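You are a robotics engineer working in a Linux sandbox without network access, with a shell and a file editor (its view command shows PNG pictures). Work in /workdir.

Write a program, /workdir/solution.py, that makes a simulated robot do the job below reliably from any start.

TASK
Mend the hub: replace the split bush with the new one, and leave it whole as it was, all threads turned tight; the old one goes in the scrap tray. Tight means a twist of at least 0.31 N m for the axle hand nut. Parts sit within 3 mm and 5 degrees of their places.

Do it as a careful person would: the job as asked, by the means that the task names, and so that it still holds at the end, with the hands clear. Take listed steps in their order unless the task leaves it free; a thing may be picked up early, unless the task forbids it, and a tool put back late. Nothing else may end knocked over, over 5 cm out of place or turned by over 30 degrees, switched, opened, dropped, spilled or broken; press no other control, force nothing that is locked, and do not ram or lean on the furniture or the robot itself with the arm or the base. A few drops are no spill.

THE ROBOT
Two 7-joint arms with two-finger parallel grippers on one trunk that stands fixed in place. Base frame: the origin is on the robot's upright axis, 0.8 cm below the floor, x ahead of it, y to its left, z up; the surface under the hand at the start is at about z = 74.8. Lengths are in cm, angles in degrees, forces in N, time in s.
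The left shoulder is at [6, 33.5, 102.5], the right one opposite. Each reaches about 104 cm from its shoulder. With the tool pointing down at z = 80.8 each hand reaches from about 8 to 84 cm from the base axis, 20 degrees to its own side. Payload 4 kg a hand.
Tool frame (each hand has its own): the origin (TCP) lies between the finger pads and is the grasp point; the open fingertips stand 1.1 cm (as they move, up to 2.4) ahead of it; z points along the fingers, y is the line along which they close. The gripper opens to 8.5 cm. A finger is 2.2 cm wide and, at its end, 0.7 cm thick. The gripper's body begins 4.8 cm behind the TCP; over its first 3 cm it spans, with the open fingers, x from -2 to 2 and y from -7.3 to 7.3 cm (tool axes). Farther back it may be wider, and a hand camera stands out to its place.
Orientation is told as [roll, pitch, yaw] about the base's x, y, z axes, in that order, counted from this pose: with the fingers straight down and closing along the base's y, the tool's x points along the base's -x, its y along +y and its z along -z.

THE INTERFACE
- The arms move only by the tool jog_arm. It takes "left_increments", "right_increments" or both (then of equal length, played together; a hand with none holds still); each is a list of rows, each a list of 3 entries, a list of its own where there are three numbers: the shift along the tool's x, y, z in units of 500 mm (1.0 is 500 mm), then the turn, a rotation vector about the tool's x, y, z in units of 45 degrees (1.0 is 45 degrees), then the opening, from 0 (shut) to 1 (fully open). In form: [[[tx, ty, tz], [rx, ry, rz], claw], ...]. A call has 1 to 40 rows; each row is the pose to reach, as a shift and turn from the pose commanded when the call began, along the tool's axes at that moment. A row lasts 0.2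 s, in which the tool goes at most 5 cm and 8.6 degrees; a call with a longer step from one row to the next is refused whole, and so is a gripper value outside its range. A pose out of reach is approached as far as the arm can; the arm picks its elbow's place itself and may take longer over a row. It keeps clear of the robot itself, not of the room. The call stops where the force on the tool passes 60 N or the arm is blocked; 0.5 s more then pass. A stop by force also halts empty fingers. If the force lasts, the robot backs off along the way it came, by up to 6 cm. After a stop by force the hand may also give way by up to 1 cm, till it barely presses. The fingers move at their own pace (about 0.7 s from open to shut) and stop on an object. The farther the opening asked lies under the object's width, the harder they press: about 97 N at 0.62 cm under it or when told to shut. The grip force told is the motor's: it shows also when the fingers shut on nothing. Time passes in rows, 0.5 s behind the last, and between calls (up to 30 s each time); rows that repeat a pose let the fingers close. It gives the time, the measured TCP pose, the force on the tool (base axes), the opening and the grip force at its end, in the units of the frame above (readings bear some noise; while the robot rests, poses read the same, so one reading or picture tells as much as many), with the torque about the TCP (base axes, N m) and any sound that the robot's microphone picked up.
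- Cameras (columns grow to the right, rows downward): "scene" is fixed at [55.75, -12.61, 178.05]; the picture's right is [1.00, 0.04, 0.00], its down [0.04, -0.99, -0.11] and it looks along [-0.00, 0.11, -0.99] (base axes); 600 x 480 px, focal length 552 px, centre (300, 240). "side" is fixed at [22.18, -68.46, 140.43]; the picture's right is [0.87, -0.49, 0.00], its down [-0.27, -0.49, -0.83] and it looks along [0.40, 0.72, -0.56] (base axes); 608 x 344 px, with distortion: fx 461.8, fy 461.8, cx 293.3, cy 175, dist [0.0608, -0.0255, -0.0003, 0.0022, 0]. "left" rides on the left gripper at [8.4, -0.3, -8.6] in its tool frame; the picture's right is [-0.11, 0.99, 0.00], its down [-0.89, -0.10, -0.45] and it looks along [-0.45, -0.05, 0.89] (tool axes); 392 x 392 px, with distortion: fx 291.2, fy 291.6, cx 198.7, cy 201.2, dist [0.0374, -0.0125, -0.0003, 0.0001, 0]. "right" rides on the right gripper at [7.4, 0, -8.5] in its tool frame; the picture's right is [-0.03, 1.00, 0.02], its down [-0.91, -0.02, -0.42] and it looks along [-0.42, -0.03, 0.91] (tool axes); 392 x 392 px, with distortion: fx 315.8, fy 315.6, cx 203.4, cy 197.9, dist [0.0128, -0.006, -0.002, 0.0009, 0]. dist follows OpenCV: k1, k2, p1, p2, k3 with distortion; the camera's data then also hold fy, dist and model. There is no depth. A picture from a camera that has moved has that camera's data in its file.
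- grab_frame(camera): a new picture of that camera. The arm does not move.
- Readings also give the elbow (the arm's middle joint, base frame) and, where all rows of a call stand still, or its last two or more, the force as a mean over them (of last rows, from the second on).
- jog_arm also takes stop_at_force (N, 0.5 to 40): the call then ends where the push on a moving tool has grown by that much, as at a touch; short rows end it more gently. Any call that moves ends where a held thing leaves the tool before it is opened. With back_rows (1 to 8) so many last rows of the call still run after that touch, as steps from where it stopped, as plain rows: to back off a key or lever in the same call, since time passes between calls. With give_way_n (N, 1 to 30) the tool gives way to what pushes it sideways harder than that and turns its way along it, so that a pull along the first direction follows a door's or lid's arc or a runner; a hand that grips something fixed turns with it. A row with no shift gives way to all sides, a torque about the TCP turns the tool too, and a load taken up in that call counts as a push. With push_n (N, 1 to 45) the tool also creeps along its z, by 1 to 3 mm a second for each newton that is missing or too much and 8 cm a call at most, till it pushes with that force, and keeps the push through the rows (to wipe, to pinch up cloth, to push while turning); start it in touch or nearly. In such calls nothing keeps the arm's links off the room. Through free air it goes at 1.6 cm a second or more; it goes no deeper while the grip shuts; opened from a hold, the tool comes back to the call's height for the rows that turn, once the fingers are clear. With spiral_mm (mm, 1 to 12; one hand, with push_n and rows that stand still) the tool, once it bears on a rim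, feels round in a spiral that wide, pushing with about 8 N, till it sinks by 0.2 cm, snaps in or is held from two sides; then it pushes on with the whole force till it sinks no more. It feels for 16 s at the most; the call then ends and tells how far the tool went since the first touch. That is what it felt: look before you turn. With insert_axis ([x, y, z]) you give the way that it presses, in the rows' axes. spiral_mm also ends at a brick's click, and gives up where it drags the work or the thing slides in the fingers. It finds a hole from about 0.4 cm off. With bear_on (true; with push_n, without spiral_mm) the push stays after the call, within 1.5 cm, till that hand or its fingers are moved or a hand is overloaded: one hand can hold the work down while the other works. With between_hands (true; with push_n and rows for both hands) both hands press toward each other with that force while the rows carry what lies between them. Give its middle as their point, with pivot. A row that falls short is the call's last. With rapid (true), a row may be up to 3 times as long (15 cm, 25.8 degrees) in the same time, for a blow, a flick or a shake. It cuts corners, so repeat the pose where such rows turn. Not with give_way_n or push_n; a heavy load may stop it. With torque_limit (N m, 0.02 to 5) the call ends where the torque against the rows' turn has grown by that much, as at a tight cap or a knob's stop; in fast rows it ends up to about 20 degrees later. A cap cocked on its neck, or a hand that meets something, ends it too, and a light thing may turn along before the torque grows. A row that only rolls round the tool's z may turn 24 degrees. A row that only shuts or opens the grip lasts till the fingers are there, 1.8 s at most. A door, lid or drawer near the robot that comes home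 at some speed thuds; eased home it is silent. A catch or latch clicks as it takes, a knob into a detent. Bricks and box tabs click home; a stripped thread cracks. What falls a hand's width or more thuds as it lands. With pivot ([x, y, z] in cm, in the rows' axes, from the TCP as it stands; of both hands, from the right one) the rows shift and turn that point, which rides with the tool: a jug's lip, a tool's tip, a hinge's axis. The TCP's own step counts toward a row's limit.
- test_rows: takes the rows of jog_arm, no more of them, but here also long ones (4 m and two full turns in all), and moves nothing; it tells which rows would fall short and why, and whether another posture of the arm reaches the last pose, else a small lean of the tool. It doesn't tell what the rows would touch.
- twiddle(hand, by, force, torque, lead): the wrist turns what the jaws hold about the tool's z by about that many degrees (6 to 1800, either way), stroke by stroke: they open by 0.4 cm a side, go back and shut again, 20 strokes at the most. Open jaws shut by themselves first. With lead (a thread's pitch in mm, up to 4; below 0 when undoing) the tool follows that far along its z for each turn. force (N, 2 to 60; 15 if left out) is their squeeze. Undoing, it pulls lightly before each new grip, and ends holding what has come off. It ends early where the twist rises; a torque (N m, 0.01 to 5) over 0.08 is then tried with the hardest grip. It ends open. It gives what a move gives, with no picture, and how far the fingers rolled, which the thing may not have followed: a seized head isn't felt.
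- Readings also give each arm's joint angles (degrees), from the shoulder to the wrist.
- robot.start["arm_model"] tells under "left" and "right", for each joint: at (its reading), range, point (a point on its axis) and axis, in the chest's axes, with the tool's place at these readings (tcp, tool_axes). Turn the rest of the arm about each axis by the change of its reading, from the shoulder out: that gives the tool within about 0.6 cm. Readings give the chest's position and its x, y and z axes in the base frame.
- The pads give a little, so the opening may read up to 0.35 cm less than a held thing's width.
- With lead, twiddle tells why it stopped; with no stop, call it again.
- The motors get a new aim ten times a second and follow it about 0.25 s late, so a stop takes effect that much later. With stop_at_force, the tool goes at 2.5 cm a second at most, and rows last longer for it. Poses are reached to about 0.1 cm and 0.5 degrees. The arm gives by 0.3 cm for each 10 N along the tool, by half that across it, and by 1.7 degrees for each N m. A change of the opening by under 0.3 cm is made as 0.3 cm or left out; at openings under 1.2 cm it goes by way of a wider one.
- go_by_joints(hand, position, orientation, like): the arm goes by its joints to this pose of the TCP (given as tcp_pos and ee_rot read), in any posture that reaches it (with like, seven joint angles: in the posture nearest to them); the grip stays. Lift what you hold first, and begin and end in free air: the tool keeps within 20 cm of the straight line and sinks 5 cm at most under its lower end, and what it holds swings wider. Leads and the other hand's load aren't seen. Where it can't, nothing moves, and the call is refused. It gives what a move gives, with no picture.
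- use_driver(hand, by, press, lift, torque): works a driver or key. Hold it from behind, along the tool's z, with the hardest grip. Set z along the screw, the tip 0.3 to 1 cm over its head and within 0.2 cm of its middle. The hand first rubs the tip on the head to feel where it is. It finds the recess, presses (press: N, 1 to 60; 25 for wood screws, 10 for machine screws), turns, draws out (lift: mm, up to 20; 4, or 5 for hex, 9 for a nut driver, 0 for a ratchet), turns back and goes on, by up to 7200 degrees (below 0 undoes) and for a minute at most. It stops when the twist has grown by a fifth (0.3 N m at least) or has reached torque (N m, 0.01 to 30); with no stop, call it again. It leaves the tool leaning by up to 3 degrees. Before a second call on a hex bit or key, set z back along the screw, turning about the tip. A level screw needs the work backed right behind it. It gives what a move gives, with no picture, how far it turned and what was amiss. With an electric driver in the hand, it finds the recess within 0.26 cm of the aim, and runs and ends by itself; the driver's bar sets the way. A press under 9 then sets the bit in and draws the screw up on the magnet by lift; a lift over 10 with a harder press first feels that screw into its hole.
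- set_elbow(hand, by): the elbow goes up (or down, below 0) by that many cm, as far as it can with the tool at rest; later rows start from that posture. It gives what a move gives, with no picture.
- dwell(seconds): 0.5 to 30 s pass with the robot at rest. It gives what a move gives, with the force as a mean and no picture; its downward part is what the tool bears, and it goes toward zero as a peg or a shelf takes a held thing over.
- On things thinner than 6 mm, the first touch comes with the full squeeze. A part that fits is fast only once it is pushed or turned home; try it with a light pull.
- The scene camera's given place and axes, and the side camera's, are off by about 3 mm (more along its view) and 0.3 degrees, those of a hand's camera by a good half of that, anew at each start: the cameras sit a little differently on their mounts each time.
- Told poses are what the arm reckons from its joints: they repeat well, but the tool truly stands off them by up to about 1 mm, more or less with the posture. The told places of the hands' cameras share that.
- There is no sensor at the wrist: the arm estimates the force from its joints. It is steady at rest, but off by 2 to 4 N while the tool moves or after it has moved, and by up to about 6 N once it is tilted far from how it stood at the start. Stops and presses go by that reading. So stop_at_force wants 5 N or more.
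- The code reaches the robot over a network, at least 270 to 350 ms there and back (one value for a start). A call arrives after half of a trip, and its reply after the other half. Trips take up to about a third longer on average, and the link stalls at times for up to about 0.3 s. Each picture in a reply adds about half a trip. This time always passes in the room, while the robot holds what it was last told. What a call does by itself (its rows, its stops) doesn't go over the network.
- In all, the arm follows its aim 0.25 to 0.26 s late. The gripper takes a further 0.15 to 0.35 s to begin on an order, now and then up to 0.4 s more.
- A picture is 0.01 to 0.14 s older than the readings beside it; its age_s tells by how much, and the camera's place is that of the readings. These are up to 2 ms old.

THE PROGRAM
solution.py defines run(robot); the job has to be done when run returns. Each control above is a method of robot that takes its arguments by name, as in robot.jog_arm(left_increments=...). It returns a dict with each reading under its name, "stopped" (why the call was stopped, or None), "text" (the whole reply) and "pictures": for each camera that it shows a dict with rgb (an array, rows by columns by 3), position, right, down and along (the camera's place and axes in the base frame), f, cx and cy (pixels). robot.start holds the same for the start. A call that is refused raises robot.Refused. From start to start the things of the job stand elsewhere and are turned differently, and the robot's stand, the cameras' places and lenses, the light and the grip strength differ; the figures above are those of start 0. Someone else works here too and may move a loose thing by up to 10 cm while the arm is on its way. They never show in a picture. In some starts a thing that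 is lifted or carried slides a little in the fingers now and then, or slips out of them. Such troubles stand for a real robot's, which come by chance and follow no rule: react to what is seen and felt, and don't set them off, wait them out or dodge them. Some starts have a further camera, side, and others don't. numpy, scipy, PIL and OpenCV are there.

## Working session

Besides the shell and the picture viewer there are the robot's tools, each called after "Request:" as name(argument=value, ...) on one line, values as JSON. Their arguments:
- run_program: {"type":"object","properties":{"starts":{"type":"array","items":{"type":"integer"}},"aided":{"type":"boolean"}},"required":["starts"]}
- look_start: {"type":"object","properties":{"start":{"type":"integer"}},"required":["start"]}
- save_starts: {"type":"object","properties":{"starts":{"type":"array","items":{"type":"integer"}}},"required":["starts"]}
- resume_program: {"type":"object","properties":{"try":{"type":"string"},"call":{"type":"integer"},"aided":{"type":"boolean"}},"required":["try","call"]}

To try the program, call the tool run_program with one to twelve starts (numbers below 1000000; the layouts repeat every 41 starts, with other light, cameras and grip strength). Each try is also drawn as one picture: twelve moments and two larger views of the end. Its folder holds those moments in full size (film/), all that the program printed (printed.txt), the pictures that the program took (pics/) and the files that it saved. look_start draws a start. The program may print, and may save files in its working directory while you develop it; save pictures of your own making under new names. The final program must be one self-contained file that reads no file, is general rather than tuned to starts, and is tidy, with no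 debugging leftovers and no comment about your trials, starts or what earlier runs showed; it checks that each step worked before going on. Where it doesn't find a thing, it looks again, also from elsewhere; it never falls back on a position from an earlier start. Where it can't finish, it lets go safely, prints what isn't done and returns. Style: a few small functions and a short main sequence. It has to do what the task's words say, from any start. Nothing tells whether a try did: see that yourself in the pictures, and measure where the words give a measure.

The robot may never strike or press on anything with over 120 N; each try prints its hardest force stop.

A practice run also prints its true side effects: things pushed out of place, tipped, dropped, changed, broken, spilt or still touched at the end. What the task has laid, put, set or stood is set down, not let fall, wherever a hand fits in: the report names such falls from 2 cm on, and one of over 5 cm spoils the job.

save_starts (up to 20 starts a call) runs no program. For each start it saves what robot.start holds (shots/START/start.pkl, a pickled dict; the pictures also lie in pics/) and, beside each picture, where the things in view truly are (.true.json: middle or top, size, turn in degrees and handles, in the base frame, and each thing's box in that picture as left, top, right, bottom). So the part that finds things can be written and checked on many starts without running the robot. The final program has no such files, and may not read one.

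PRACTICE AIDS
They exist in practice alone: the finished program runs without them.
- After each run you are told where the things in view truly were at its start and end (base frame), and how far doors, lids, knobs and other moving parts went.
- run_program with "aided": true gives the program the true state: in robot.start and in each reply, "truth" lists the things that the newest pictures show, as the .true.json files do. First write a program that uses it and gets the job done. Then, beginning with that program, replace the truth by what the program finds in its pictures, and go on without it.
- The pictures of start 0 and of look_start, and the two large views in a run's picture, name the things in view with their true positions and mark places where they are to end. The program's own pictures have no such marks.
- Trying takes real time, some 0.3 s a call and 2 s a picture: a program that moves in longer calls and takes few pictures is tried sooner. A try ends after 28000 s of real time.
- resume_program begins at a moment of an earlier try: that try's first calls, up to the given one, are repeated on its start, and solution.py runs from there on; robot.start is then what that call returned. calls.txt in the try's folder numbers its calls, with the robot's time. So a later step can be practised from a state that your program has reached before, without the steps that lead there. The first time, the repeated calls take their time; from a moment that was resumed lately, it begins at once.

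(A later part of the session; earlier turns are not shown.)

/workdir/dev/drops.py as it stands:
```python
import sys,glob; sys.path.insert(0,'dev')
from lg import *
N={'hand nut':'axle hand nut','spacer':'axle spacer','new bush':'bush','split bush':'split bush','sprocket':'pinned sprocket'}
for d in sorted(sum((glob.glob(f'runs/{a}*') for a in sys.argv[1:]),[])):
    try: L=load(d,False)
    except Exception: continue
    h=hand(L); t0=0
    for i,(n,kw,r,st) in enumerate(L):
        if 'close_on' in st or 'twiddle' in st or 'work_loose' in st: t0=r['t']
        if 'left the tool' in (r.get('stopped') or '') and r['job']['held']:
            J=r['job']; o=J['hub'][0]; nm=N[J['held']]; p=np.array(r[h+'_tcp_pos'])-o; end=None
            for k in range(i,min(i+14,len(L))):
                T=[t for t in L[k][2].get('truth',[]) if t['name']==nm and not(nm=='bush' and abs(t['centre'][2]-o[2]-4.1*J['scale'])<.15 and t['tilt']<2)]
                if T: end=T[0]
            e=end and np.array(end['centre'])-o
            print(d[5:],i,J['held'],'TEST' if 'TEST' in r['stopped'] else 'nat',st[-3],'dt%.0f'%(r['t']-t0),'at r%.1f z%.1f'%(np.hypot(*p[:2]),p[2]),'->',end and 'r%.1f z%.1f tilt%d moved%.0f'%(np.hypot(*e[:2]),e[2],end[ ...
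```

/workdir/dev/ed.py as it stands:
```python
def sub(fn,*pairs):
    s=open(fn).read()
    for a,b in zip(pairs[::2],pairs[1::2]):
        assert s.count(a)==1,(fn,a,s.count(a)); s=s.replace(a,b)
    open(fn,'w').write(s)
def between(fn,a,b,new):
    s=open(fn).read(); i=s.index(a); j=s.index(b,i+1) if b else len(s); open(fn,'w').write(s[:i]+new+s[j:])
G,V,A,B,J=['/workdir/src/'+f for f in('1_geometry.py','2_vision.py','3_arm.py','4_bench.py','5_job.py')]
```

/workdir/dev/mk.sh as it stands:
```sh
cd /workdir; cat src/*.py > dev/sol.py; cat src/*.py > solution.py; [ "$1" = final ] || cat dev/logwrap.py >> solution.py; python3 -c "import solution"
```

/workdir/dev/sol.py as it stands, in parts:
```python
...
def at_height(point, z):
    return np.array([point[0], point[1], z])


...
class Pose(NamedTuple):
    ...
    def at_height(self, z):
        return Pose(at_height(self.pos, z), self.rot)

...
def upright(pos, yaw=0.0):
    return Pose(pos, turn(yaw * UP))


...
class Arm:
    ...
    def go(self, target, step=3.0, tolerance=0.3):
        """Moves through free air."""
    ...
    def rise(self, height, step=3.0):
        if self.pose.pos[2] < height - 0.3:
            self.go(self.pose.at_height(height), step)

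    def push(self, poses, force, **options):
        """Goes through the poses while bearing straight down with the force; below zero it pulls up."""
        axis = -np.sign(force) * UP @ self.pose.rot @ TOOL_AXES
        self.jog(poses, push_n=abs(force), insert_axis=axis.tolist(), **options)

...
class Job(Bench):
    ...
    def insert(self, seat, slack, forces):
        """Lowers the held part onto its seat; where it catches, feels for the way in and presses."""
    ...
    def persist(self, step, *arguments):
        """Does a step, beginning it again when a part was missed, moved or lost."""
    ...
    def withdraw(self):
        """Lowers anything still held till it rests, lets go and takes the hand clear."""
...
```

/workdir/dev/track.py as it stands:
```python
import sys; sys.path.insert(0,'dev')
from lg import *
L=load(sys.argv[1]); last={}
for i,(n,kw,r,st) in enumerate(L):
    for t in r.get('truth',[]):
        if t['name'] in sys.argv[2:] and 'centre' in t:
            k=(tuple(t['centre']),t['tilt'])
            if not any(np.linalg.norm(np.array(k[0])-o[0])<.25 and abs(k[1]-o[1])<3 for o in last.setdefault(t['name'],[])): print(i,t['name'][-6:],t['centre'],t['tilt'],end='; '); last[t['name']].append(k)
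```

Request:
run_program(starts=[74,75,76,77,78,79,80,82,83,84], aided=true)

```text
start 74: the program ran to its end; ended at 1412 s after 432 calls; force stops 0; side effects: none; picture: runs/031_start74/film.png
truly, at the start (base frame, cm): bush middle [77.9, -29.0, 74.5], turned -124.0 degrees; pinned sprocket middle [69.2, -14.7, 79.4], turned -95.0 degrees; axle spacer middle [69.2, -14.6, 82.4], turned -95.0 degrees; axle hand nut middle [69.2, -14.6, 84.1], turned 10.0 degrees; cush scrap top [76.7, 0.5, 73.5], turned 6.0 degrees
truly, at the end (base frame, cm): bush middle [65.0, -14.4, 77.3], turned -95.0 degrees; bush middle [67.7, -18.5, 77.3], turned -95.0 degrees; bush middle [72.4, -17.3, 77.3], turned -95.0 degrees; bush middle [72.7, -12.3, 77.3], turned -95.0 degrees; bush middle [68.1, -10.6, 77.3], turned -95.0 degrees; pinned sprocket middle [69.1, -14.7, 79.4], turned -93.0 degrees; axle spacer middle [69.2, -14.6, 82.4], turned -93.0 degrees; axle hand nut middle [69.2, -14.6, 84.0], turned -150.0 degrees; split bush middle [76.6, 0.6, 74.9], turned -11.0 degrees; cush scrap top [76.7, 0.5, 73.5], turned 6.0 degrees
@ 98 slip. @ 183 slip. @ 248 new bush had fallen over. @ 301 slip. The hub is mended. cpu 63 calls 433 presses [152, 276, 333]

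start 75: the program ran to its end; ended at 1325 s after 450 calls; force stops 0; side effects: none; picture: runs/031_start75/film.png
truly, at the start (base frame, cm): bush middle [54.5, -14.1, 74.7], turned 120.0 degrees; pinned sprocket middle [66.8, -5.7, 79.4], turned -94.0 degrees; axle spacer middle [66.8, -5.6, 82.3], turned -94.0 degrees; axle hand nut middle [66.8, -5.6, 83.8], turned 52.0 degrees; cush scrap top [69.9, 23.3, 73.8], turned -104.0 degrees
truly, at the end (base frame, cm): pinned sprocket middle [66.9, -5.7, 79.4], turned -93.0 degrees; axle spacer middle [57.6, -7.3, 74.9], turned 122.0 degrees; axle hand nut middle [57.0, -25.6, 74.3], turned 14.0 degrees; split bush middle [69.9, 23.4, 75.1], turned -98.0 degrees; cush scrap top [69.9, 23.3, 73.8], turned -104.0 degrees
@ 78 slip. @ 96 fingers met something at the spacer. @ 113 spacer is not seen where it should be. @ 224 slip. @ 266 new bush had fallen over. @ 351 slip. @ 364 Trying again: something is in the hand's way. @ 384 Trying again: something is in the hand's way. @ 395 Trying again: something is in the hand's way. @ 449 Stopped: the spacer is nowhere to be seen. Not done: fit the spacer, fit the hand nut, tighten the hand nut. cpu 115 calls 451 presses [193, 295]

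start 76: the program ran to its end; ended at 564 s after 148 calls; force stops 0; side effects: none; picture: runs/031_start76/film.png
truly, at the start (base frame, cm): bush middle [51.7, -3.9, 74.8], turned 16.0 degrees; pinned sprocket middle [63.6, -8.7, 79.7], turned -98.0 degrees; axle spacer middle [63.6, -8.6, 82.8], turned -98.0 degrees; axle hand nut middle [63.6, -8.6, 84.4], turned -98.0 degrees; cush scrap top [68.1, 18.6, 73.8], turned -113.0 degrees; scrap tray middle [68.1, 18.6, 74.9], turned -113.0 degrees
truly, at the end (base frame, cm): bush middle [51.7, -3.9, 74.8], turned 16.0 degrees; bush middle [62.9, -4.4, 77.7], turned -98.0 degrees; pinned sprocket middle [63.6, -8.7, 79.7], turned -98.0 degrees; axle spacer middle [63.6, -8.6, 82.8], turned -98.0 degrees; axle hand nut middle [41.3, 11.7, 75.5], turned 48.0 degrees; split bush middle [59.4, -8.0, 77.7], turned -98.0 degrees; cush scrap top [68.1, 18.6, 73.8], turned -113.0 degrees; scrap tray middle [68.1, 18.6, 74.9], turned -113.0 degrees
@ 74 slip. @ 127 arm did not get where it was sent. @ 130 arm did not get where it was sent. @ 133 arm did not get where it was sent. @ 136 arm did not get where it was sent. @ 139 arm did not get where it was sent. @ 142 arm did not get where it was sent. @ 145 arm did not get where it was sent. @ 145 Stopped: it went wrong too often. Not done: take off the hand nut, take off the spacer, take off the sprocket, scrap the split bush, fit the new bush, fit the sprocket, fit the spacer, fit the hand nut, tighten the hand nut. @ 148 cpu 14 calls 149 presses []

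start 77: the program ran to its end; ended at 1533 s after 469 calls; force stops 0; side effects: none; picture: runs/031_start77/film.png
truly, at the start (base frame, cm): bush middle [68.5, -1.0, 76.1], turned 114.0 degrees; pinned sprocket middle [66.9, -18.4, 80.7], turned -102.0 degrees; axle spacer middle [66.9, -18.3, 83.5], turned -102.0 degrees; axle hand nut middle [66.9, -18.3, 85.0], turned -102.0 degrees; cush scrap top [72.9, 9.9, 75.3], turned -102.0 degrees
truly, at the end (base frame, cm): bush middle [63.0, -17.6, 78.8], turned -101.0 degrees; bush middle [65.0, -21.7, 78.8], turned 143.0 degrees; bush middle [69.5, -21.2, 78.8], turned -101.0 degrees; bush middle [70.4, -16.7, 78.8], turned -101.0 degrees; bush middle [66.4, -14.4, 78.8], turned -101.0 degrees; pinned sprocket middle [66.8, -18.3, 80.7], turned -174.0 degrees; axle spacer middle [66.9, -18.4, 83.5], turned -101.0 degrees; axle hand nut middle [66.9, -18.3, 85.0], turned -128.0 degrees; split bush middle [73.2, 9.9, 76.5], turned -108.0 degrees; cush scrap top [72.9, 9.9, 75.3], turned -102.0 degrees
@ 103 slip. @ 125 slip. @ 201 fingers missed the new bush. @ 219 new bush has to be gripped afresh. @ 246 slip. @ 289 new bush had fallen over. @ 405 slip. The hub is mended. cpu 50 calls 470 presses [173, 317, 350]

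start 78: the program ran to its end; ended at 1324 s after 397 calls; force stops 0; side effects: none; picture: runs/031_start78/film.png
truly, at the start (base frame, cm): bush middle [52.4, -28.9, 75.1], turned -38.0 degrees; pinned sprocket middle [57.1, -15.6, 79.8], turned -89.0 degrees; axle spacer middle [57.1, -15.5, 82.7], turned -89.0 degrees; axle hand nut middle [57.1, -15.5, 84.3], turned 27.0 degrees; cush scrap top [54.9, 14.7, 74.2], turned -87.0 degrees; scrap tray middle [54.9, 14.7, 75.2], turned -87.0 degrees
truly, at the end (base frame, cm): bush middle [53.1, -15.5, 77.8], turned -89.0 degrees; bush middle [55.9, -19.3, 77.8], turned -98.0 degrees; bush middle [60.4, -17.7, 77.8], turned -62.0 degrees; bush middle [60.3, -13.0, 77.8], turned -89.0 degrees; bush middle [55.8, -11.7, 77.8], turned -89.0 degrees; pinned sprocket middle [57.1, -15.6, 79.8], turned -89.0 degrees; axle spacer middle [57.1, -15.5, 82.7], turned -89.0 degrees; axle hand nut middle [57.1, -15.5, 84.2], turned -170.0 degrees; split bush middle [55.0, 14.9, 75.5], turned -169.0 degrees; cush scrap top [54.9, 14.7, 74.2], turned -87.0 degrees
@ 100 slip. @ 177 slip. @ 220 new bush had fallen over. @ 272 slip. The hub is mended. cpu 39 calls 398 presses [148, 248]

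start 79: the program ran to its end; ended at 1371 s after 410 calls; force stops 0; side effects: none; picture: runs/031_start79/film.png
truly, at the start (base frame, cm): bush middle [44.3, 4.6, 75.0], turned 69.0 degrees; pinned sprocket middle [55.8, -18.4, 80.2], turned -89.0 degrees; axle spacer middle [55.8, -18.3, 83.4], turned -89.0 degrees; axle hand nut middle [55.8, -18.3, 85.1], turned -89.0 degrees; cush scrap top [56.3, 10.6, 74.0], turned -79.0 degrees; scrap tray middle [56.3, 10.6, 75.0], turned -79.0 degrees
truly, at the end (base frame, cm): bush middle [51.4, -18.4, 78.1], turned -89.0 degrees; bush middle [54.5, -22.5, 78.1], turned 49.0 degrees; bush middle [59.4, -20.9, 78.1], turned -88.0 degrees; bush middle [59.3, -15.7, 78.0], turned -89.0 degrees; bush middle [54.4, -14.2, 78.0], turned -89.0 degrees; pinned sprocket middle [55.8, -18.4, 80.2], turned -90.0 degrees; axle spacer middle [55.8, -18.3, 83.4], turned 132.0 degrees; axle hand nut middle [55.8, -18.3, 85.1], turned 54.0 degrees; split bush middle [56.4, 10.8, 75.4], turned -102.0 degrees; cush scrap top [56.3, 10.7, 74.0], turned -79.0 degrees
@ 77 slip. @ 204 slip. @ 292 slip. @ 345 slip. The hub is mended. cpu 36 calls 411 presses [172, 234, 237, 267]

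start 80: the program ran to its end; ended at 1109 s after 328 calls; force stops 0; side effects: none; picture: runs/031_start80/film.png
truly, at the start (base frame, cm): bush middle [65.3, -30.4, 74.3], turned 170.0 degrees; pinned sprocket middle [61.0, -18.4, 78.9], turned -95.0 degrees; axle spacer middle [61.0, -18.3, 81.7], turned -95.0 degrees; axle hand nut middle [61.0, -18.3, 83.4], turned 111.0 degrees; cush scrap top [62.5, 13.6, 73.5], turned -104.0 degrees; scrap tray middle [62.5, 13.6, 74.5], turned -104.0 degrees
truly, at the end (base frame, cm): bush middle [57.1, -17.9, 77.0], turned -95.0 degrees; bush middle [59.5, -21.8, 77.0], turned -95.0 degrees; bush middle [63.9, -20.8, 77.0], turned -95.0 degrees; bush middle [64.3, -16.3, 77.0], turned 116.0 degrees; bush middle [60.1, -14.5, 77.0], turned -95.0 degrees; pinned sprocket middle [61.0, -18.3, 78.8], turned -95.0 degrees; axle spacer middle [61.0, -18.2, 81.7], turned -94.0 degrees; axle hand nut middle [61.0, -18.3, 83.1], turned 61.0 degrees; split bush middle [62.5, 13.7, 74.7], turned -67.0 degrees; cush scrap top [62.5, 13.6, 73.5], turned -104.0 degrees
@ 136 slip. The hub is mended. cpu 24 calls 329 presses [133, 198]

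start 82: the program ran to its end; ended at 1497 s after 459 calls; force stops 0; side effects: none; picture: runs/031_start82/film.png
truly, at the start (base frame, cm): bush middle [48.7, 7.1, 76.1], turned -82.0 degrees; pinned sprocket middle [55.4, -8.0, 80.9], turned -93.0 degrees; axle spacer middle [55.5, -7.9, 83.9], turned -93.0 degrees; axle hand nut middle [55.5, -7.9, 85.7], turned -24.0 degrees; cush scrap top [61.6, 7.8, 75.2], turned 85.0 degrees; scrap tray middle [61.6, 7.8, 76.3], turned 85.0 degrees
truly, at the end (base frame, cm): bush middle [51.4, -7.7, 78.9], turned -95.0 degrees; bush middle [53.9, -11.8, 78.9], turned -111.0 degrees; bush middle [58.6, -10.6, 78.9], turned -128.0 degrees; bush middle [58.9, -5.7, 78.9], turned -94.0 degrees; bush middle [54.4, -4.0, 78.9], turned -122.0 degrees; pinned sprocket middle [55.4, -8.1, 80.9], turned -93.0 degrees; axle spacer middle [55.5, -7.9, 83.9], turned -81.0 degrees; axle hand nut middle [55.5, -7.9, 85.5], turned -79.0 degrees; split bush middle [59.8, 5.3, 76.5], turned -8.0 degrees; cush scrap top [61.6, 7.8, 75.2], turned 85.0 degrees
@ 99 slip. @ 141 slip. @ 197 slip. @ 260 slip. @ 280 sprocket has to be gripped afresh. @ 308 slip. @ 329 slip. The hub is mended. cpu 48 calls 460 presses [195, 236, 361]

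start 83: the program ran to its end; ended at 1588 s after 510 calls; force stops 0; side effects: none; picture: runs/031_start83/film.png
truly, at the start (base frame, cm): bush middle [73.7, 36.6, 76.2], turned 135.0 degrees; pinned sprocket middle [68.5, 18.8, 81.1], turned -77.0 degrees; axle spacer middle [68.5, 18.9, 84.2], turned -77.0 degrees; axle hand nut middle [68.5, 18.9, 85.8], turned -77.0 degrees; cush scrap top [50.9, 27.9, 75.3], turned -50.0 degrees; scrap tray middle [50.9, 27.9, 76.4], turned -50.0 degrees
truly, at the end (base frame, cm): bush middle [64.4, 18.1, 79.1], turned -77.0 degrees; bush middle [68.0, 14.8, 79.1], turned -77.0 degrees; bush middle [72.3, 17.3, 79.1], turned -77.0 degrees; bush middle [71.2, 22.1, 79.1], turned -77.0 degrees; bush middle [66.4, 22.5, 79.1], turned 74.0 degrees; pinned sprocket middle [68.5, 18.8, 81.1], turned -78.0 degrees; axle spacer middle [68.5, 18.9, 84.2], turned 142.0 degrees; axle hand nut middle [68.5, 18.9, 85.8], turned 111.0 degrees; split bush middle [51.1, 28.0, 76.6], turned -47.0 degrees; cush scrap top [50.9, 27.9, 75.3], turned -50.0 degrees
@ 86 slip. @ 128 slip. @ 187 slip. @ 239 slip. @ 283 new bush had fallen over. @ 400 slip. @ 450 hand nut had fallen over. The hub is mended. cpu 49 calls 511 presses [184, 312, 315]

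start 84: the program ran to its end; ended at 1481 s after 437 calls; force stops 0; side effects: none; picture: runs/031_start84/film.png
truly, at the start (base frame, cm): bush middle [56.0, -2.0, 75.8], turned -102.0 degrees; pinned sprocket middle [70.3, -12.2, 80.3], turned -102.0 degrees; axle spacer middle [70.3, -12.1, 83.2], turned -102.0 degrees; axle hand nut middle [70.3, -12.1, 84.6], turned -102.0 degrees; cush scrap top [79.5, 4.1, 75.0], turned 104.0 degrees
truly, at the end (base frame, cm): bush middle [66.6, -11.3, 78.5], turned -102.0 degrees; bush middle [68.4, -15.4, 78.5], turned -102.0 degrees; bush middle [72.9, -14.9, 78.5], turned -102.0 degrees; bush middle [73.9, -10.5, 78.5], turned -102.0 degrees; bush middle [70.0, -8.2, 78.5], turned 152.0 degrees; pinned sprocket middle [70.4, -12.1, 80.3], turned -102.0 degrees; axle spacer middle [70.3, -12.1, 83.2], turned -112.0 degrees; axle hand nut middle [70.3, -12.1, 84.6], turned 126.0 degrees; split bush middle [79.5, 4.1, 76.2], turned -10.0 degrees; cush scrap top [79.6, 4.1, 75.0], turned 104.0 degrees
@ 73 slip. @ 114 slip. @ 263 slip. @ 283 sprocket has to be gripped afresh. @ 375 slip. The hub is mended. cpu 46 calls 438 presses [185, 236, 239, 319]
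```

```bash
cd /workdir && python3 dev/drops.py 031 | grep "t7[567]"; python3 dev/lg.py 031_start76 104 133 j | cut -c1-210; python3 dev/lg.py 031_start77 196 202 | cut -c1-150;  python3 dev/track.py 031_start77 bush | tr ';' '\n' | grep -v "78\.[789]\]" | head -6 | tr '\n' ';'
```

```text
031_start75 78 spacer TEST carry dt9 at r10.1 z10.3 -> r12.4 z0.6 tilt180 moved2
031_start75 224 new bush TEST carry dt10 at r6.3 z11.6 -> None
031_start75 351 spacer TEST carry dt11 at r11.0 z10.3 -> r9.4 z1.4 tilt90 moved4
031_start76 74 hand nut TEST carry dt12 at r12.5 z10.6 -> None
031_start77 103 sprocket nat go dt2 at r0.7 z10.8 -> r0.1 z5.8 tilt0 moved1
031_start77 125 sprocket TEST carry dt10 at r4.8 z18.1 -> r8.7 z4.9 tilt34 moved6
031_start77 246 new bush TEST carry dt10 at r9.8 z11.5 -> r12.0 z1.1 tilt90 moved2
031_start77 405 hand nut TEST carry dt9 at r13.5 z7.2 -> r12.7 z0.8 tilt0 moved3
== 031_start76 right scale 1.034 table 73.50
104 480 n_upright>close_on>set_opening 39.91,-24,75.95 R 0.1,0.1,-164.4 F -1,-0.1,2.2 w 4.28   5.9,36.8,-12.1,124.5,21.2,20.5,-20.1
105 483 up>turn_upright>lift>go>follow 39.89,-24.02,77.89 R 0.1,0.1,-164.4 F -1.9,0.8,-2 w 4.28   4.2,34,-14.2,123.9,19.8,24.1,-18.7
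106 484 rn_upright>lift>rise>go>follow 39.86,-24.03,80.53 R 0.1,0.1,-164.4 F -0.6,1.4,-2.7 w 4.28   2.2,30.4,-16.8,122.9,17.7,28.9,-16.8
107 493 ght>park>set_down>carry>follow 41.39,11.85,80.39 R 0.1,0.3,-42.5 F -1.8,-0.3,-1.1 w 4.28   29,58.4,-46.5,76.2,43.3,63.4,56.8
108 494 >park>set_down>carry>go>follow 41.31,11.77,80.54 R 0.1,0.3,-42.5 F -1.8,-0.1,-1.1 w 4.28   29,58.2,-46.5,76.4,43.2,63.4,56.7
109 499 ight>park>set_down>feel>follow 41.41,11.86,75.95 R 0.1,-0.2,-42 F -1.3,-0.4,-0.9 w 4.28 the force on the tool changed by as much as w  30.2,61.7,-43.8,77.5,45.7,58.8,55.5
110 501 n>release>open_for>set_opening 41.41,11.87,75.95 R 0.1,-0.2,-42 F -1.2,-0.6,-0.9 w 5.55   30.2,61.7,-43.8,77.4,45.6,58.8,55.5
111 503 ark>set_down>release>go>follow 41.38,11.88,80.97 R 0.1,-0.2,-42 F -2.5,-0.4,-0.6 w 5.55   29.6,57.6,-45.8,75.9,42.6,63.8,57.5
112 505 _upright>travel>rise>go>follow 41.32,11.91,93.42 R 0.1,-0.1,-42 F -1.6,-0.5,-0.1 w 5.55   29.6,49.2,-49.3,67.1,36.1,78.4,62.9
113 508 >turn_upright>travel>go>follow 42.14,11.1,93.39 R 0,60.1,-42.5 F -2.7,-0.5,-0.1 w 5.55   -0.5,76.7,-73.9,64.4,9.7,74.5,90.8
114 514 urn_upright>travel>feel>follow 42.06,11.15,80.19 R 0,60.1,-42.6 F -3,-1.2,-0.8 w 5.55   0.2,88.1,-69.5,64.4,15,68.6,98.5
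115 516 urn_upright>close_on>go>follow 42.13,11.13,78.81 R -0.5,59.6,-42.4 F -3.2,-1.5,0.5 w 5.55   0.9,89,-68.8,63.1,15.5,69.1,99.4
116 518 n_upright>close_on>feel>follow 42.06,11.15,75.84 R 0.1,60.1,-42.5 F -3.1,-0.3,0.4 w 5.55   0.9,91.9,-67.9,62.5,16.2,67.6,101.5
117 520 n_upright>close_on>set_opening 42.06,11.15,75.85 R 0.1,60,-42.5 F -2.9,-0.3,0.5 w 4.24   0.9,91.9,-67.9,62.5,16.2,67.6,101.5
118 522 up>turn_upright>lift>go>follow 42.11,11.17,77.83 R 0.1,60,-42.4 F -3,-1.1,-1.9 w 4.24   0.6,90,-68.4,63.4,15.4,68,100.3
119 524 rn_upright>lift>rise>go>follow 42.06,11.12,79.47 R 0.1,60,-42.4 F -1.9,-2.3,-1.5 w 4.24   0.3,88.5,-68.8,64.2,14.8,68.3,99.3
120 528 _upright>set_down>carry>follow 40.3,12.72,81.08 R 0.7,-29.8,-42.6 F -2,1.5,0.4 w 4.24   55.6,58.8,-25.9,69.2,50.7,77.4,43.5
121 529 right>set_down>carry>go>follow 40.28,12.71,81.05 R 0.3,-30.2,-42.4 F -1.6,1.4,-0.3 w 4.24   55.8,59.1,-25.8,68.7,50.7,77.9,43.7
122 534 n_upright>set_down>feel>follow 40.41,12.82,76.56 R 0.1,-30.2,-42.4 F -2,1.7,-1.2 w 4.24 the force on the tool changed by as much as w  56.4,63.2,-24.4,68.6,51.8,74.5,41.7
123 536 n>release>open_for>set_opening 40.32,12.81,76.58 R 0.1,-30.2,-42.4 F -1.9,1.5,-1.3 w 5.52   56.4,63.1,-24.4,68.8,51.8,74.5,41.5
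124 538 ght>set_down>release>go>follow 40.41,12.74,81.6 R 0.1,-30.2,-42.4 F -1.7,-0.4,-0.3 w 5.52   56,58.7,-25.3,68,50,78.5,44.6
125 539 _upright>travel>rise>go>follow 40.36,12.79,82.73 R 0.1,-30.2,-42.4 F -1.7,0.8,-1 w 5.52   56,57.8,-25.5,67.6,49.5,79.5,45.3
126 540 _upright>travel>rise>go>follow 40.35,12.79,82.72 R 0.1,-30.2,-42.4 F -1.7,0.7,-1.3 w 5.52   56,57.9,-25.5,67.6,49.5,79.5,45.3
127 541 _upright>travel>rise>go>follow 40.35,12.79,82.73 R 0.1,-30.2,-42.4 F -1.7,0.7,-1.2 w 5.52   56,57.8,-25.5,67.6,49.5,79.5,45.3
128 542 let_go>go_aside>rise>go>follow 40.35,12.79,82.73 R 0.1,-30.2,-42.4 F -1.7,0.7,-1.3 w 5.52   56,57.8,-25.5,67.6,49.5,79.5,45.3
129 543 let_go>go_aside>rise>go>follow 40.35,12.79,82.73 R 0.1,-30.2,-42.4 F -1.7,0.6,-1.2 w 5.52   56,57.8,-25.5,67.6,49.5,79.5,45.3
130 544 let_go>go_aside>rise>go>follow 40.35,12.79,82.73 R 0.1,-30.2,-42.4 F -1.7,0.8,-1.2 w 5.52   56,57.8,-25.5,67.6,49.5,79.5,45.3
131 545 let_go>go_aside>rise>go>follow 40.35,12.79,82.73 R 0.1,-30.2,-42.4 F -1.8,0.7,-1.2 w 5.52   56,57.8,-25.5,67.6,49.5,79.5,45.3
132 546 let_go>go_aside>rise>go>follow 40.35,12.79,82.73 R 0.1,-30.2,-42.4 F -1.7,0.7,-1.2 w 5.52   56,57.8,-25.5,67.6,49.5,79.5,45.3
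133 547 let_go>go_aside>rise>go>follow 40.35,12.8,82.73 R 0.1,-30.2,-42.4 F -1.7,0.8,-1.2 w 5.52   56,57.8,-25.5,67.6,49.5,79.5,45.3
== 031_start77 right scale 0.952 table 74.91
196 698 >locate>hover>travel>go>follow 68.37,-1.01,93.89 R 0.5,1.9,-137.5 F -1.3,-0.2,0.8 w 3.76  
197 703 ocate>hover>travel>feel>follow 68.47,-1.07,82.9 R 0.4,0.2,-138 F -1.5,-1,-0.2 w 3.76  
198 fit>pick_up>locate PIC ri 68.46,-1.04,74.91 ln 0,0 sh 0.89
199 705 fit>pick_up>close_on>go>follow 68.43,-0.98,81.73 R -0.3,0,-137.5 F -1.5,-0.5,0.5 w 3.76  
200 707 t>pick_up>close_on>feel>follow 68.43,-1.02,78.8 R 0.1,-0.3,-138 F -1.2,-0.3,1.4 w 3.76  
201 709 t>pick_up>close_on>set_opening 68.43,-1.01,78.82 R 0.1,-0.2,-138 F -1.2,-0.3,1.3 w 0.0  
202 711 stand_by>let_go>set_opening 68.43,-1.02,78.82 R 0.1,-0.2,-138 F -1.2,-0.3,1.4 w 1.28  
0 bush [68.5, -1.0, 76.1] 0; 199 bush [75.9, -2.5, 76.1] 0; 200 bush [76.5, -2.6, 76.1] 0; 218 bush [76.5, -2.6, 78.1] 0; 219 bush [76.5, -2.7, 80.5] 1; 221 bush [76.6, -2.6, 82.6] 1;
```

```bash
cd /workdir && python3 dev/lg.py 031_start75 86 135 | grep "PIC ri\|close_on" | cut -c1-190;  python3 dev/track.py 031_start75 "axle spacer" | cut -c1-900
```

```text
87 >pick_up>locate>search>look_at PIC ri
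89 >pick_up>locate>search>look_at PIC ri
94 remove>take>pick_up>locate PIC ri 56.3,-12.07,73.47 ln 0,0 sh 0.96
95 388 ake>pick_up>close_on>go>follow 56.39,-12,79.04 R -0.1,0.1,-171.8 F -1.2,0.7,1.8 w 4.27  
96 390 e>pick_up>close_on>feel>follow 56.63,-12,78.1 R 0.6,0.7,-172.2 F -1.7,-0.3,1.1 w 4.27 the force on the tool changed by as much as w 
103 >pick_up>locate>search>look_at PIC ri
105 >pick_up>locate>search>look_at PIC ri
109 remove>take>pick_up>locate PIC ri 56.34,-12.04,73.41 ln 0,0 sh 0.87
110 421 ake>pick_up>close_on>go>follow 56.34,-12.03,79.07 R 0,0.1,-127 F 1.3,1,1.3 w 4.27  
111 423 e>pick_up>close_on>feel>follow 56.54,-12.03,76.39 R 0.5,0.2,-127.1 F -1.3,-0.1,7.2 w 4.32  
112 425 e>pick_up>close_on>set_opening 56.64,-11.96,76.57 R 0.5,0.3,-127.1 F -0.4,-1.7,8.2 w 3.07  
113 remove>take>pick_up>plumb PIC ri 56.22,-11.99,73.53 ln -0,0 sh 0.24 the spacer is not seen where it should be
131 >pick_up>locate>search>look_at PIC ri
133 >pick_up>locate>search>look_at PIC ri
0 spacer [66.8, -5.6, 82.3] 0; 76 spacer [66.9, -5.6, 84.3] 0; 77 spacer [66.9, -5.6, 87.3] 0; 78 spacer [56.2, -12.0, 74.1] 180; 112 spacer [56.5, -11.9, 74.1] 180; 115 spacer [56.3, -11.9, 75.7] 179; 116 spacer [56.6, -12.0, 76.1] 180; 117 spacer [56.6, -12.0, 78.6] 180; 120 spacer [45.1, -19.3, 78.7] 180; 122 spacer [45.2, -19.4, 74.1] 180; 142 spacer [45.2, -19.3, 76.1] 180; 146 spacer [44.9, -19.2, 74.1] 180; 351 spacer [57.6, -7.3, 74.9] 90; 
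```

```bash
cd /workdir && python3 - <<'E'
import sys; sys.path.insert(0,'dev')
from ed import *
between(A,'    def rise(','    def push(','''    def rise(self, height, step=3.0):
        """Goes straight up; an open hand that leans too far to get there is set upright on the way."""
        try:
            if self.pose.pos[2] < height - 0.3:
                self.go(self.pose.at_height(height), step)
        except Retry:
            if not self.opening:
                raise
            self.go(upright(at_height(self.pose.pos, height), self.yaw), step)

''')
E
cat > dev/b.py <<'E'
def body(job):
    job.persist(job.remove_nut)
    job.withdraw()
E
python3 dev/probe.py 031_start76 124 dev/b.py
```

```text
(no output)
```

Request:
resume_program(try="031_start76", call=124, aided=true)

```text
start 76: the program ran to its end; ended at 731 s after 75 calls; force stops 0; side effects: none; picture: runs/032_start76/film.png
truly, at the start (base frame, cm): bush middle [51.7, -3.9, 74.8], turned 16.0 degrees; pinned sprocket middle [63.6, -8.7, 79.7], turned -98.0 degrees; axle spacer middle [63.6, -8.6, 82.8], turned -98.0 degrees; axle hand nut middle [63.6, -8.6, 84.4], turned -98.0 degrees; cush scrap top [68.1, 18.6, 73.8], turned -113.0 degrees; scrap tray middle [68.1, 18.6, 74.9], turned -113.0 degrees
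truly, at the end (base frame, cm): bush middle [51.7, -3.9, 74.8], turned 16.0 degrees; pinned sprocket middle [63.6, -8.7, 79.7], turned -98.0 degrees; axle spacer middle [63.6, -8.6, 82.8], turned -98.0 degrees; axle hand nut middle [45.4, -11.4, 74.3], turned 101.0 degrees; cush scrap top [68.1, 18.6, 73.8], turned -113.0 degrees
@ 4 @ 48 hand nut had fallen over. cpu 15 calls 76 presses []
```

```bash
cd /workdir && sh dev/mk.sh final && wc -l solution.py && awk 'length>120{print FNR": "length}' solution.py; grep -n "truth\|pickle\|open(\|imwrite\|print(\|TEST\|trial" solution.py; grep -n "#" solution.py; tail -25 solution.py; cp solution.py dev/final_a.py
```

```text
1159 solution.py
1128:                print(f"Trying again: {mishap}.")
1156:        print("The hub is mended.")
1158:        print(f"Stopped: {trouble}. Not done: {', '.join(step[0] for step in steps)}.")
19:TOOL_AXES = np.diag([-1.0, 1.0, -1.0])  # of a hand with no roll, pitch or yaw
21:HAND_LENGTH = 30.95  # wrist to TCP
22:REACH = 73.0  # shoulder to wrist
23:EASY_POSTURE = [-15, 0, 15, 100, 0, 75, 0]  # elbow on top, all joints far from their ends
24:ROUGH_TABLE_HEIGHT = 74.0  # only aims the first look
25:LOOKOUT_HEIGHT = 34.0  # of the TCP over the table; clears the leaflet
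26:CLEARANCE = 1.6  # under a carried part
27:TIGHTENING_TORQUE = 0.6  # N m; at least 0.31 is asked for
29:# The hub's proportions. Heights count from the table; all are multiplied by the measured scale.
34:YELLOW, BROWN, RED = (30, 72), (8, 55), (-35, 20)  # ranges of hue
35:WIDE_SPANS = 10, 6, 4, 2, 2  # pixels within which an edge is sought, round by round, from a rough start
56:# ---------------------------------------------------------------- geometry
156:LEANS = [tilt * direction(angle) for tilt in (18, 36) for angle in range(0, 360, 30)]  # of a dropped part
157:PLATE = 2.6  # the sprocket's face over the ends of its pins
158:COLLAR_UP = np.vstack([circle(0.62, 1.7), circle(1.5, 1.7)])  # the outline of the nut when upside down
171:# ---------------------------------------------------------------- vision
464:# ---------------------------------------------------------------- the arm
516:        twist = easy + wrap(target.yaw - easy) - self.yaw  # never past the ends of the wrist's range
589:# ---------------------------------------------------------------- looking
603:        self.places = {}  # where the loose things on the table were last seen or left
604:        self.tried = []  # where the hand has gone for a part since it last got one
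762:            for count in (1, 3):  # when the first sighting was in vain, the part may have been moved since
788:        if part is SPROCKET:  # it may also have turned or tilted
811:# ---------------------------------------------------------------- handling
818:        self.held, self.hold = None, None  # the part in the fingers, and its pose as seen from the TCP
846:        if part is SPROCKET:  # high up the wrist is well bent, so it doesn't flip as the elbow swings
                self.arm.feel(self.arm.pose.raised(self.table - self.arm.pose.pos[2]), 0.5)
        with suppress(Trouble, self.robot.Refused):
            self.let_go()


def run(robot):
    job = Job(robot)
    steps = [("measure the hub", job.look_round),
             ("take off the hand nut", job.remove_nut),
             ("take off the spacer", job.remove, SPACER),
             ("take off the sprocket", job.remove, SPROCKET),
             ("scrap the split bush", job.scrap_bush),
             ("fit the new bush", job.fit, NEW_BUSH),
             ("fit the sprocket", job.fit, SPROCKET),
             ("fit the spacer", job.fit, SPACER),
             ("fit the hand nut", job.fit, NUT),
             ("tighten the hand nut", job.tighten_nut)]
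    try:
        while steps:
            job.persist(*steps[0][1:])
            steps.pop(0)
        print("The hub is mended.")
    except (Trouble, robot.Refused) as trouble:
        print(f"Stopped: {trouble}. Not done: {', '.join(step[0] for step in steps)}.")
    job.withdraw()
```

Request:
run_program(starts=[40,1001,2002,3003,4004,5005,6006,7007,8008,9009,10010,11011], aided=false)

```text
start 40: the program ran to its end; ended at 1221 s after 309 calls; force stops 0; side effects: none; picture: runs/033_start40/film.png
truly, at the start (base frame, cm): bush middle [43.9, 0.1, 76.1], turned 38.0 degrees; pinned sprocket middle [59.7, 6.1, 81.0], turned -83.0 degrees; axle spacer middle [59.7, 6.2, 84.1], turned -83.0 degrees; axle hand nut middle [59.7, 6.2, 85.7], turned -83.0 degrees; cush scrap top [58.1, 34.1, 75.1], turned -94.0 degrees; scrap tray middle [58.1, 34.1, 76.1], turned -94.0 degrees
truly, at the end (base frame, cm): bush middle [55.5, 5.6, 78.9], turned -83.0 degrees; bush middle [59.0, 2.1, 78.9], turned -82.0 degrees; bush middle [63.4, 4.3, 78.9], turned -83.0 degrees; bush middle [62.7, 9.2, 79.0], turned -82.0 degrees; bush middle [57.8, 10.0, 79.0], turned 5.0 degrees; pinned sprocket middle [59.7, 6.2, 81.0], turned -81.0 degrees; axle spacer middle [59.7, 6.2, 84.1], turned -83.0 degrees; axle hand nut middle [59.7, 6.2, 85.7], turned -22.0 degrees; split bush middle [58.3, 34.1, 76.4], turned -39.0 degrees; cush scrap top [58.1, 34.1, 75.1], turned -94.0 degrees
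The hub is mended.

start 1001: the program ran to its end; ended at 1209 s after 324 calls; force stops 0; side effects: none; picture: runs/033_start1001/film.png
truly, at the start (base frame, cm): bush middle [66.5, 0.8, 74.6], turned 18.0 degrees; pinned sprocket middle [65.5, -11.9, 79.7], turned -79.0 degrees; axle spacer middle [65.5, -11.8, 83.0], turned -79.0 degrees; axle hand nut middle [65.5, -11.8, 84.6], turned -79.0 degrees; cush scrap top [49.7, 6.7, 73.6], turned 76.0 degrees; scrap tray middle [49.7, 6.7, 74.6], turned 76.0 degrees
truly, at the end (base frame, cm): bush middle [61.2, -12.6, 77.6], turned -79.0 degrees; bush middle [65.0, -16.2, 77.6], turned -79.0 degrees; bush middle [69.5, -13.7, 77.6], turned -79.0 degrees; bush middle [68.5, -8.6, 77.6], turned -79.0 degrees; bush middle [63.4, -7.9, 77.6], turned -96.0 degrees; pinned sprocket middle [65.6, -11.9, 79.7], turned -80.0 degrees; axle spacer middle [65.6, -11.8, 82.9], turned -81.0 degrees; axle hand nut middle [65.5, -11.8, 84.6], turned 32.0 degrees; split bush middle [49.8, 6.9, 75.0], turned 3.0 degrees; cush scrap top [49.7, 6.7, 73.6], turned 76.0 degrees
The hub is mended.

start 2002: the program ran to its end; ended at 1084 s after 314 calls; force stops 0; side effects: none; picture: runs/033_start2002/film.png
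truly, at the start (base frame, cm): bush middle [54.5, -14.1, 74.7], turned 120.0 degrees; pinned sprocket middle [66.8, -5.7, 79.4], turned -94.0 degrees; axle spacer middle [66.8, -5.6, 82.3], turned -94.0 degrees; axle hand nut middle [66.8, -5.6, 83.8], turned 52.0 degrees; cush scrap top [69.9, 23.3, 73.8], turned -104.0 degrees; scrap tray middle [69.9, 23.3, 74.9], turned -104.0 degrees
truly, at the end (base frame, cm): bush middle [62.9, -5.4, 77.4], turned -94.0 degrees; bush middle [65.4, -9.3, 77.4], turned 144.0 degrees; bush middle [69.9, -8.1, 77.4], turned -94.0 degrees; bush middle [70.2, -3.5, 77.4], turned -94.0 degrees; bush middle [65.9, -1.8, 77.4], turned -94.0 degrees; pinned sprocket middle [66.9, -5.7, 79.4], turned -93.0 degrees; axle spacer middle [66.9, -5.6, 82.3], turned -93.0 degrees; axle hand nut middle [66.8, -5.6, 83.8], turned 34.0 degrees; split bush middle [70.7, 23.6, 75.1], turned -111.0 degrees; cush scrap top [69.9, 23.3, 73.8], turned -104.0 degrees
The hub is mended.

start 3003: the program ran to its end; ended at 1159 s after 318 calls; force stops 0; side effects: none; picture: runs/033_start3003/film.png
truly, at the start (base frame, cm): bush middle [55.8, 22.6, 74.5], turned 31.0 degrees; pinned sprocket middle [68.6, 21.5, 79.6], turned -77.0 degrees; axle spacer middle [68.6, 21.6, 82.9], turned -77.0 degrees; axle hand nut middle [68.6, 21.6, 84.6], turned -77.0 degrees; cush scrap top [57.5, 38.1, 73.4], turned -71.0 degrees; scrap tray middle [57.5, 38.1, 74.4], turned -71.0 degrees
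truly, at the end (base frame, cm): bush middle [64.3, 20.6, 77.5], turned -76.0 degrees; bush middle [68.2, 17.2, 77.5], turned 76.0 degrees; bush middle [72.7, 19.9, 77.5], turned -77.0 degrees; bush middle [71.5, 25.0, 77.5], turned -77.0 degrees; bush middle [66.3, 25.4, 77.5], turned -77.0 degrees; pinned sprocket middle [68.6, 21.5, 79.6], turned -77.0 degrees; axle spacer middle [68.7, 21.6, 82.9], turned -78.0 degrees; axle hand nut middle [68.6, 21.6, 84.5], turned -20.0 degrees; split bush middle [57.4, 38.1, 74.8], turned -136.0 degrees; cush scrap top [57.5, 38.1, 73.4], turned -71.0 degrees
The hub is mended.

start 4004: the program ran to its end; ended at 1304 s after 360 calls; force stops 0; side effects: none; picture: runs/033_start4004/film.png
truly, at the start (base frame, cm): bush middle [52.5, -7.3, 75.8], turned -156.0 degrees; pinned sprocket middle [59.5, -19.9, 80.9], turned -94.0 degrees; axle spacer middle [59.5, -19.8, 84.0], turned -94.0 degrees; axle hand nut middle [59.5, -19.8, 85.6], turned -94.0 degrees; cush scrap top [63.0, 8.4, 74.8], turned -89.0 degrees; scrap tray middle [63.0, 8.4, 75.9], turned -89.0 degrees
truly, at the end (base frame, cm): bush middle [55.2, -19.5, 78.8], turned -94.0 degrees; bush middle [57.8, -23.8, 78.8], turned -94.0 degrees; bush middle [62.8, -22.7, 78.8], turned -111.0 degrees; bush middle [63.1, -17.6, 78.8], turned -94.0 degrees; bush middle [58.4, -15.7, 78.8], turned -94.0 degrees; pinned sprocket middle [59.5, -20.0, 80.9], turned -94.0 degrees; axle spacer middle [59.5, -19.9, 84.0], turned -95.0 degrees; axle hand nut middle [59.5, -19.8, 85.6], turned 3.0 degrees; split bush middle [63.0, 8.4, 76.2], turned -179.0 degrees; cush scrap top [63.0, 8.5, 74.8], turned -89.0 degrees
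Trying again: the part slipped out of the fingers.
The hub is mended.

start 5005: the program ran to its end; ended at 987 s after 289 calls; force stops 0; side effects: none; picture: runs/033_start5005/film.png
truly, at the start (base frame, cm): bush middle [52.2, -18.4, 74.8], turned 11.0 degrees; pinned sprocket middle [63.0, -11.5, 79.5], turned -93.0 degrees; axle spacer middle [63.0, -11.4, 82.4], turned -93.0 degrees; axle hand nut middle [63.0, -11.4, 83.9], turned -93.0 degrees; cush scrap top [58.4, 9.5, 73.9], turned 31.0 degrees; scrap tray middle [58.4, 9.5, 75.0], turned 31.0 degrees
truly, at the end (base frame, cm): pinned sprocket middle [63.0, -11.5, 79.5], turned -92.0 degrees; axle spacer middle [63.0, -11.4, 82.4], turned -88.0 degrees; axle hand nut middle [63.0, -11.4, 83.9], turned -152.0 degrees; split bush middle [58.5, 9.5, 75.2], turned -175.0 degrees; cush scrap top [58.4, 9.5, 73.9], turned 31.0 degrees
The hub is mended.

start 6006: the program ran to its end; ended at 1078 s after 314 calls; force stops 0; side effects: none; picture: runs/033_start6006/film.png
truly, at the start (base frame, cm): bush middle [56.8, -26.4, 75.3], turned -72.0 degrees; pinned sprocket middle [68.6, -20.7, 79.8], turned -101.0 degrees; axle spacer middle [68.6, -20.6, 82.5], turned -101.0 degrees; axle hand nut middle [68.6, -20.6, 84.0], turned 52.0 degrees; cush scrap top [74.2, 7.6, 74.5], turned -98.0 degrees; scrap tray middle [74.2, 7.6, 75.6], turned -98.0 degrees
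truly, at the end (base frame, cm): bush middle [64.9, -19.9, 77.9], turned -101.0 degrees; bush middle [66.8, -23.9, 77.9], turned -40.0 degrees; bush middle [71.2, -23.4, 77.9], turned -102.0 degrees; bush middle [72.1, -19.0, 77.9], turned -101.0 degrees; bush middle [68.2, -16.9, 77.9], turned -102.0 degrees; pinned sprocket middle [68.6, -20.7, 79.8], turned -101.0 degrees; axle spacer middle [68.7, -20.6, 82.5], turned -100.0 degrees; axle hand nut middle [68.6, -20.6, 84.0], turned 157.0 degrees; split bush middle [74.3, 7.6, 75.7], turned -111.0 degrees; cush scrap top [74.2, 7.6, 74.5], turned -98.0 degrees
Trying again: the sprocket is not seen where it should be.
The hub is mended.

start 7007: the program ran to its end; ended at 1057 s after 295 calls; force stops 0; side effects: none; picture: runs/033_start7007/film.png
truly, at the start (base frame, cm): bush middle [52.4, -28.9, 75.1], turned -38.0 degrees; pinned sprocket middle [57.1, -15.5, 79.8], turned -89.0 degrees; axle spacer middle [57.1, -15.4, 82.7], turned -89.0 degrees; axle hand nut middle [57.1, -15.4, 84.3], turned 27.0 degrees; cush scrap top [54.9, 14.7, 74.2], turned -87.0 degrees; scrap tray middle [54.9, 14.7, 75.2], turned -87.0 degrees
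truly, at the end (base frame, cm): bush middle [53.1, -15.5, 77.8], turned -89.0 degrees; bush middle [55.9, -19.3, 77.8], turned -89.0 degrees; bush middle [60.4, -17.7, 77.8], turned 157.0 degrees; bush middle [60.3, -13.0, 77.8], turned -89.0 degrees; bush middle [55.8, -11.7, 77.8], turned -89.0 degrees; pinned sprocket middle [57.1, -15.5, 79.8], turned -89.0 degrees; axle spacer middle [57.1, -15.4, 82.7], turned -89.0 degrees; axle hand nut middle [57.1, -15.4, 84.2], turned -149.0 degrees; split bush middle [55.0, 14.9, 75.5], turned -169.0 degrees; cush scrap top [54.9, 14.7, 74.2], turned -87.0 degrees
The hub is mended.

start 8008: the program ran to its end; ended at 1086 s after 301 calls; force stops 0; side effects: none; picture: runs/033_start8008/film.png
truly, at the start (base frame, cm): bush middle [55.3, 10.4, 75.5], turned 134.0 degrees; pinned sprocket middle [67.8, -5.5, 80.3], turned -79.0 degrees; axle spacer middle [67.7, -5.5, 83.2], turned -79.0 degrees; axle hand nut middle [67.7, -5.5, 84.9], turned 159.0 degrees; cush scrap top [62.8, 25.0, 74.6], turned -72.0 degrees; scrap tray middle [62.8, 25.0, 75.7], turned -72.0 degrees
truly, at the end (base frame, cm): bush middle [63.8, -6.2, 78.3], turned 117.0 degrees; bush middle [67.3, -9.5, 78.3], turned -79.0 degrees; bush middle [71.4, -7.1, 78.3], turned -79.0 degrees; bush middle [70.5, -2.5, 78.3], turned -79.0 degrees; bush middle [65.7, -1.9, 78.3], turned -79.0 degrees; pinned sprocket middle [67.8, -5.5, 80.3], turned -79.0 degrees; axle spacer middle [67.8, -5.5, 83.2], turned -81.0 degrees; axle hand nut middle [67.7, -5.5, 84.8], turned -144.0 degrees; split bush middle [62.8, 24.9, 75.9], turned -63.0 degrees; cush scrap top [62.8, 25.0, 74.6], turned -72.0 degrees
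The hub is mended.

start 9009: the program ran to its end; ended at 1083 s after 311 calls; force stops 0; side effects: none; picture: runs/033_start9009/film.png
truly, at the start (base frame, cm): bush middle [60.5, 7.7, 75.7], turned 150.0 degrees; pinned sprocket middle [60.6, -4.6, 80.3], turned -91.0 degrees; axle spacer middle [60.6, -4.5, 83.2], turned -91.0 degrees; axle hand nut middle [60.6, -4.5, 84.7], turned -91.0 degrees; cush scrap top [56.7, 19.1, 74.8], turned 0.0 degrees; scrap tray middle [56.7, 19.1, 75.8], turned 0.0 degrees
truly, at the end (base frame, cm): bush middle [56.6, -4.5, 78.4], turned -91.0 degrees; bush middle [59.5, -0.7, 78.4], turned 2.0 degrees; pinned sprocket middle [60.6, -4.7, 80.3], turned -91.0 degrees; axle spacer middle [60.6, -4.5, 83.2], turned -124.0 degrees; axle hand nut middle [60.6, -4.5, 84.7], turned 22.0 degrees; split bush middle [56.7, 19.1, 76.0], turned 6.0 degrees; cush scrap top [56.7, 19.1, 74.8], turned 0.0 degrees
The hub is mended.

start 10010: the program ran to its end; ended at 1160 s after 320 calls; force stops 0; side effects: none; picture: runs/033_start10010/film.png
truly, at the start (base frame, cm): bush middle [40.2, -5.9, 74.3], turned -87.0 degrees; pinned sprocket middle [56.3, -16.8, 79.0], turned -87.0 degrees; axle spacer middle [56.3, -16.7, 82.0], turned -87.0 degrees; axle hand nut middle [56.3, -16.7, 83.6], turned 141.0 degrees; cush scrap top [57.8, -0.5, 73.4], turned 96.0 degrees; scrap tray middle [57.8, -0.5, 74.5], turned 96.0 degrees
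truly, at the end (base frame, cm): bush middle [52.3, -16.9, 77.1], turned -88.0 degrees; bush middle [55.2, -20.7, 77.1], turned -87.0 degrees; bush middle [59.7, -19.0, 77.1], turned -96.0 degrees; bush middle [59.5, -14.3, 77.1], turned -81.0 degrees; bush middle [54.9, -13.0, 77.1], turned -158.0 degrees; pinned sprocket middle [56.4, -16.9, 79.0], turned -88.0 degrees; axle spacer middle [56.4, -16.7, 82.0], turned -89.0 degrees; axle hand nut middle [56.3, -16.7, 83.5], turned -139.0 degrees; split bush middle [57.9, -0.5, 74.7], turned -8.0 degrees; cush scrap top [57.9, -0.5, 73.4], turned 96.0 degrees
The hub is mended.

start 11011: the program ran to its end; ended at 1047 s after 302 calls; force stops 0; side effects: none; picture: runs/033_start11011/film.png
truly, at the start (base frame, cm): bush middle [74.1, -7.6, 74.4], turned -37.0 degrees; pinned sprocket middle [64.3, -13.9, 79.2], turned -94.0 degrees; axle spacer middle [64.3, -13.8, 82.1], turned -94.0 degrees; axle hand nut middle [64.3, -13.8, 84.0], turned -110.0 degrees; cush scrap top [63.5, 8.4, 73.5], turned 100.0 degrees; scrap tray middle [63.5, 8.4, 74.6], turned 100.0 degrees
truly, at the end (base frame, cm): bush middle [60.3, -13.5, 77.2], turned -94.0 degrees; bush middle [62.8, -17.5, 77.2], turned -94.0 degrees; bush middle [67.4, -16.4, 77.2], turned -95.0 degrees; bush middle [67.8, -11.6, 77.2], turned 176.0 degrees; bush middle [63.4, -9.8, 77.2], turned -94.0 degrees; pinned sprocket middle [64.4, -13.8, 79.2], turned -94.0 degrees; axle spacer middle [64.3, -13.7, 82.1], turned -91.0 degrees; axle hand nut middle [64.3, -13.8, 83.7], turned -160.0 degrees; split bush middle [63.4, 8.7, 74.8], turned 71.0 degrees; cush scrap top [63.5, 8.4, 73.5], turned 100.0 degrees
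The hub is mended.
```

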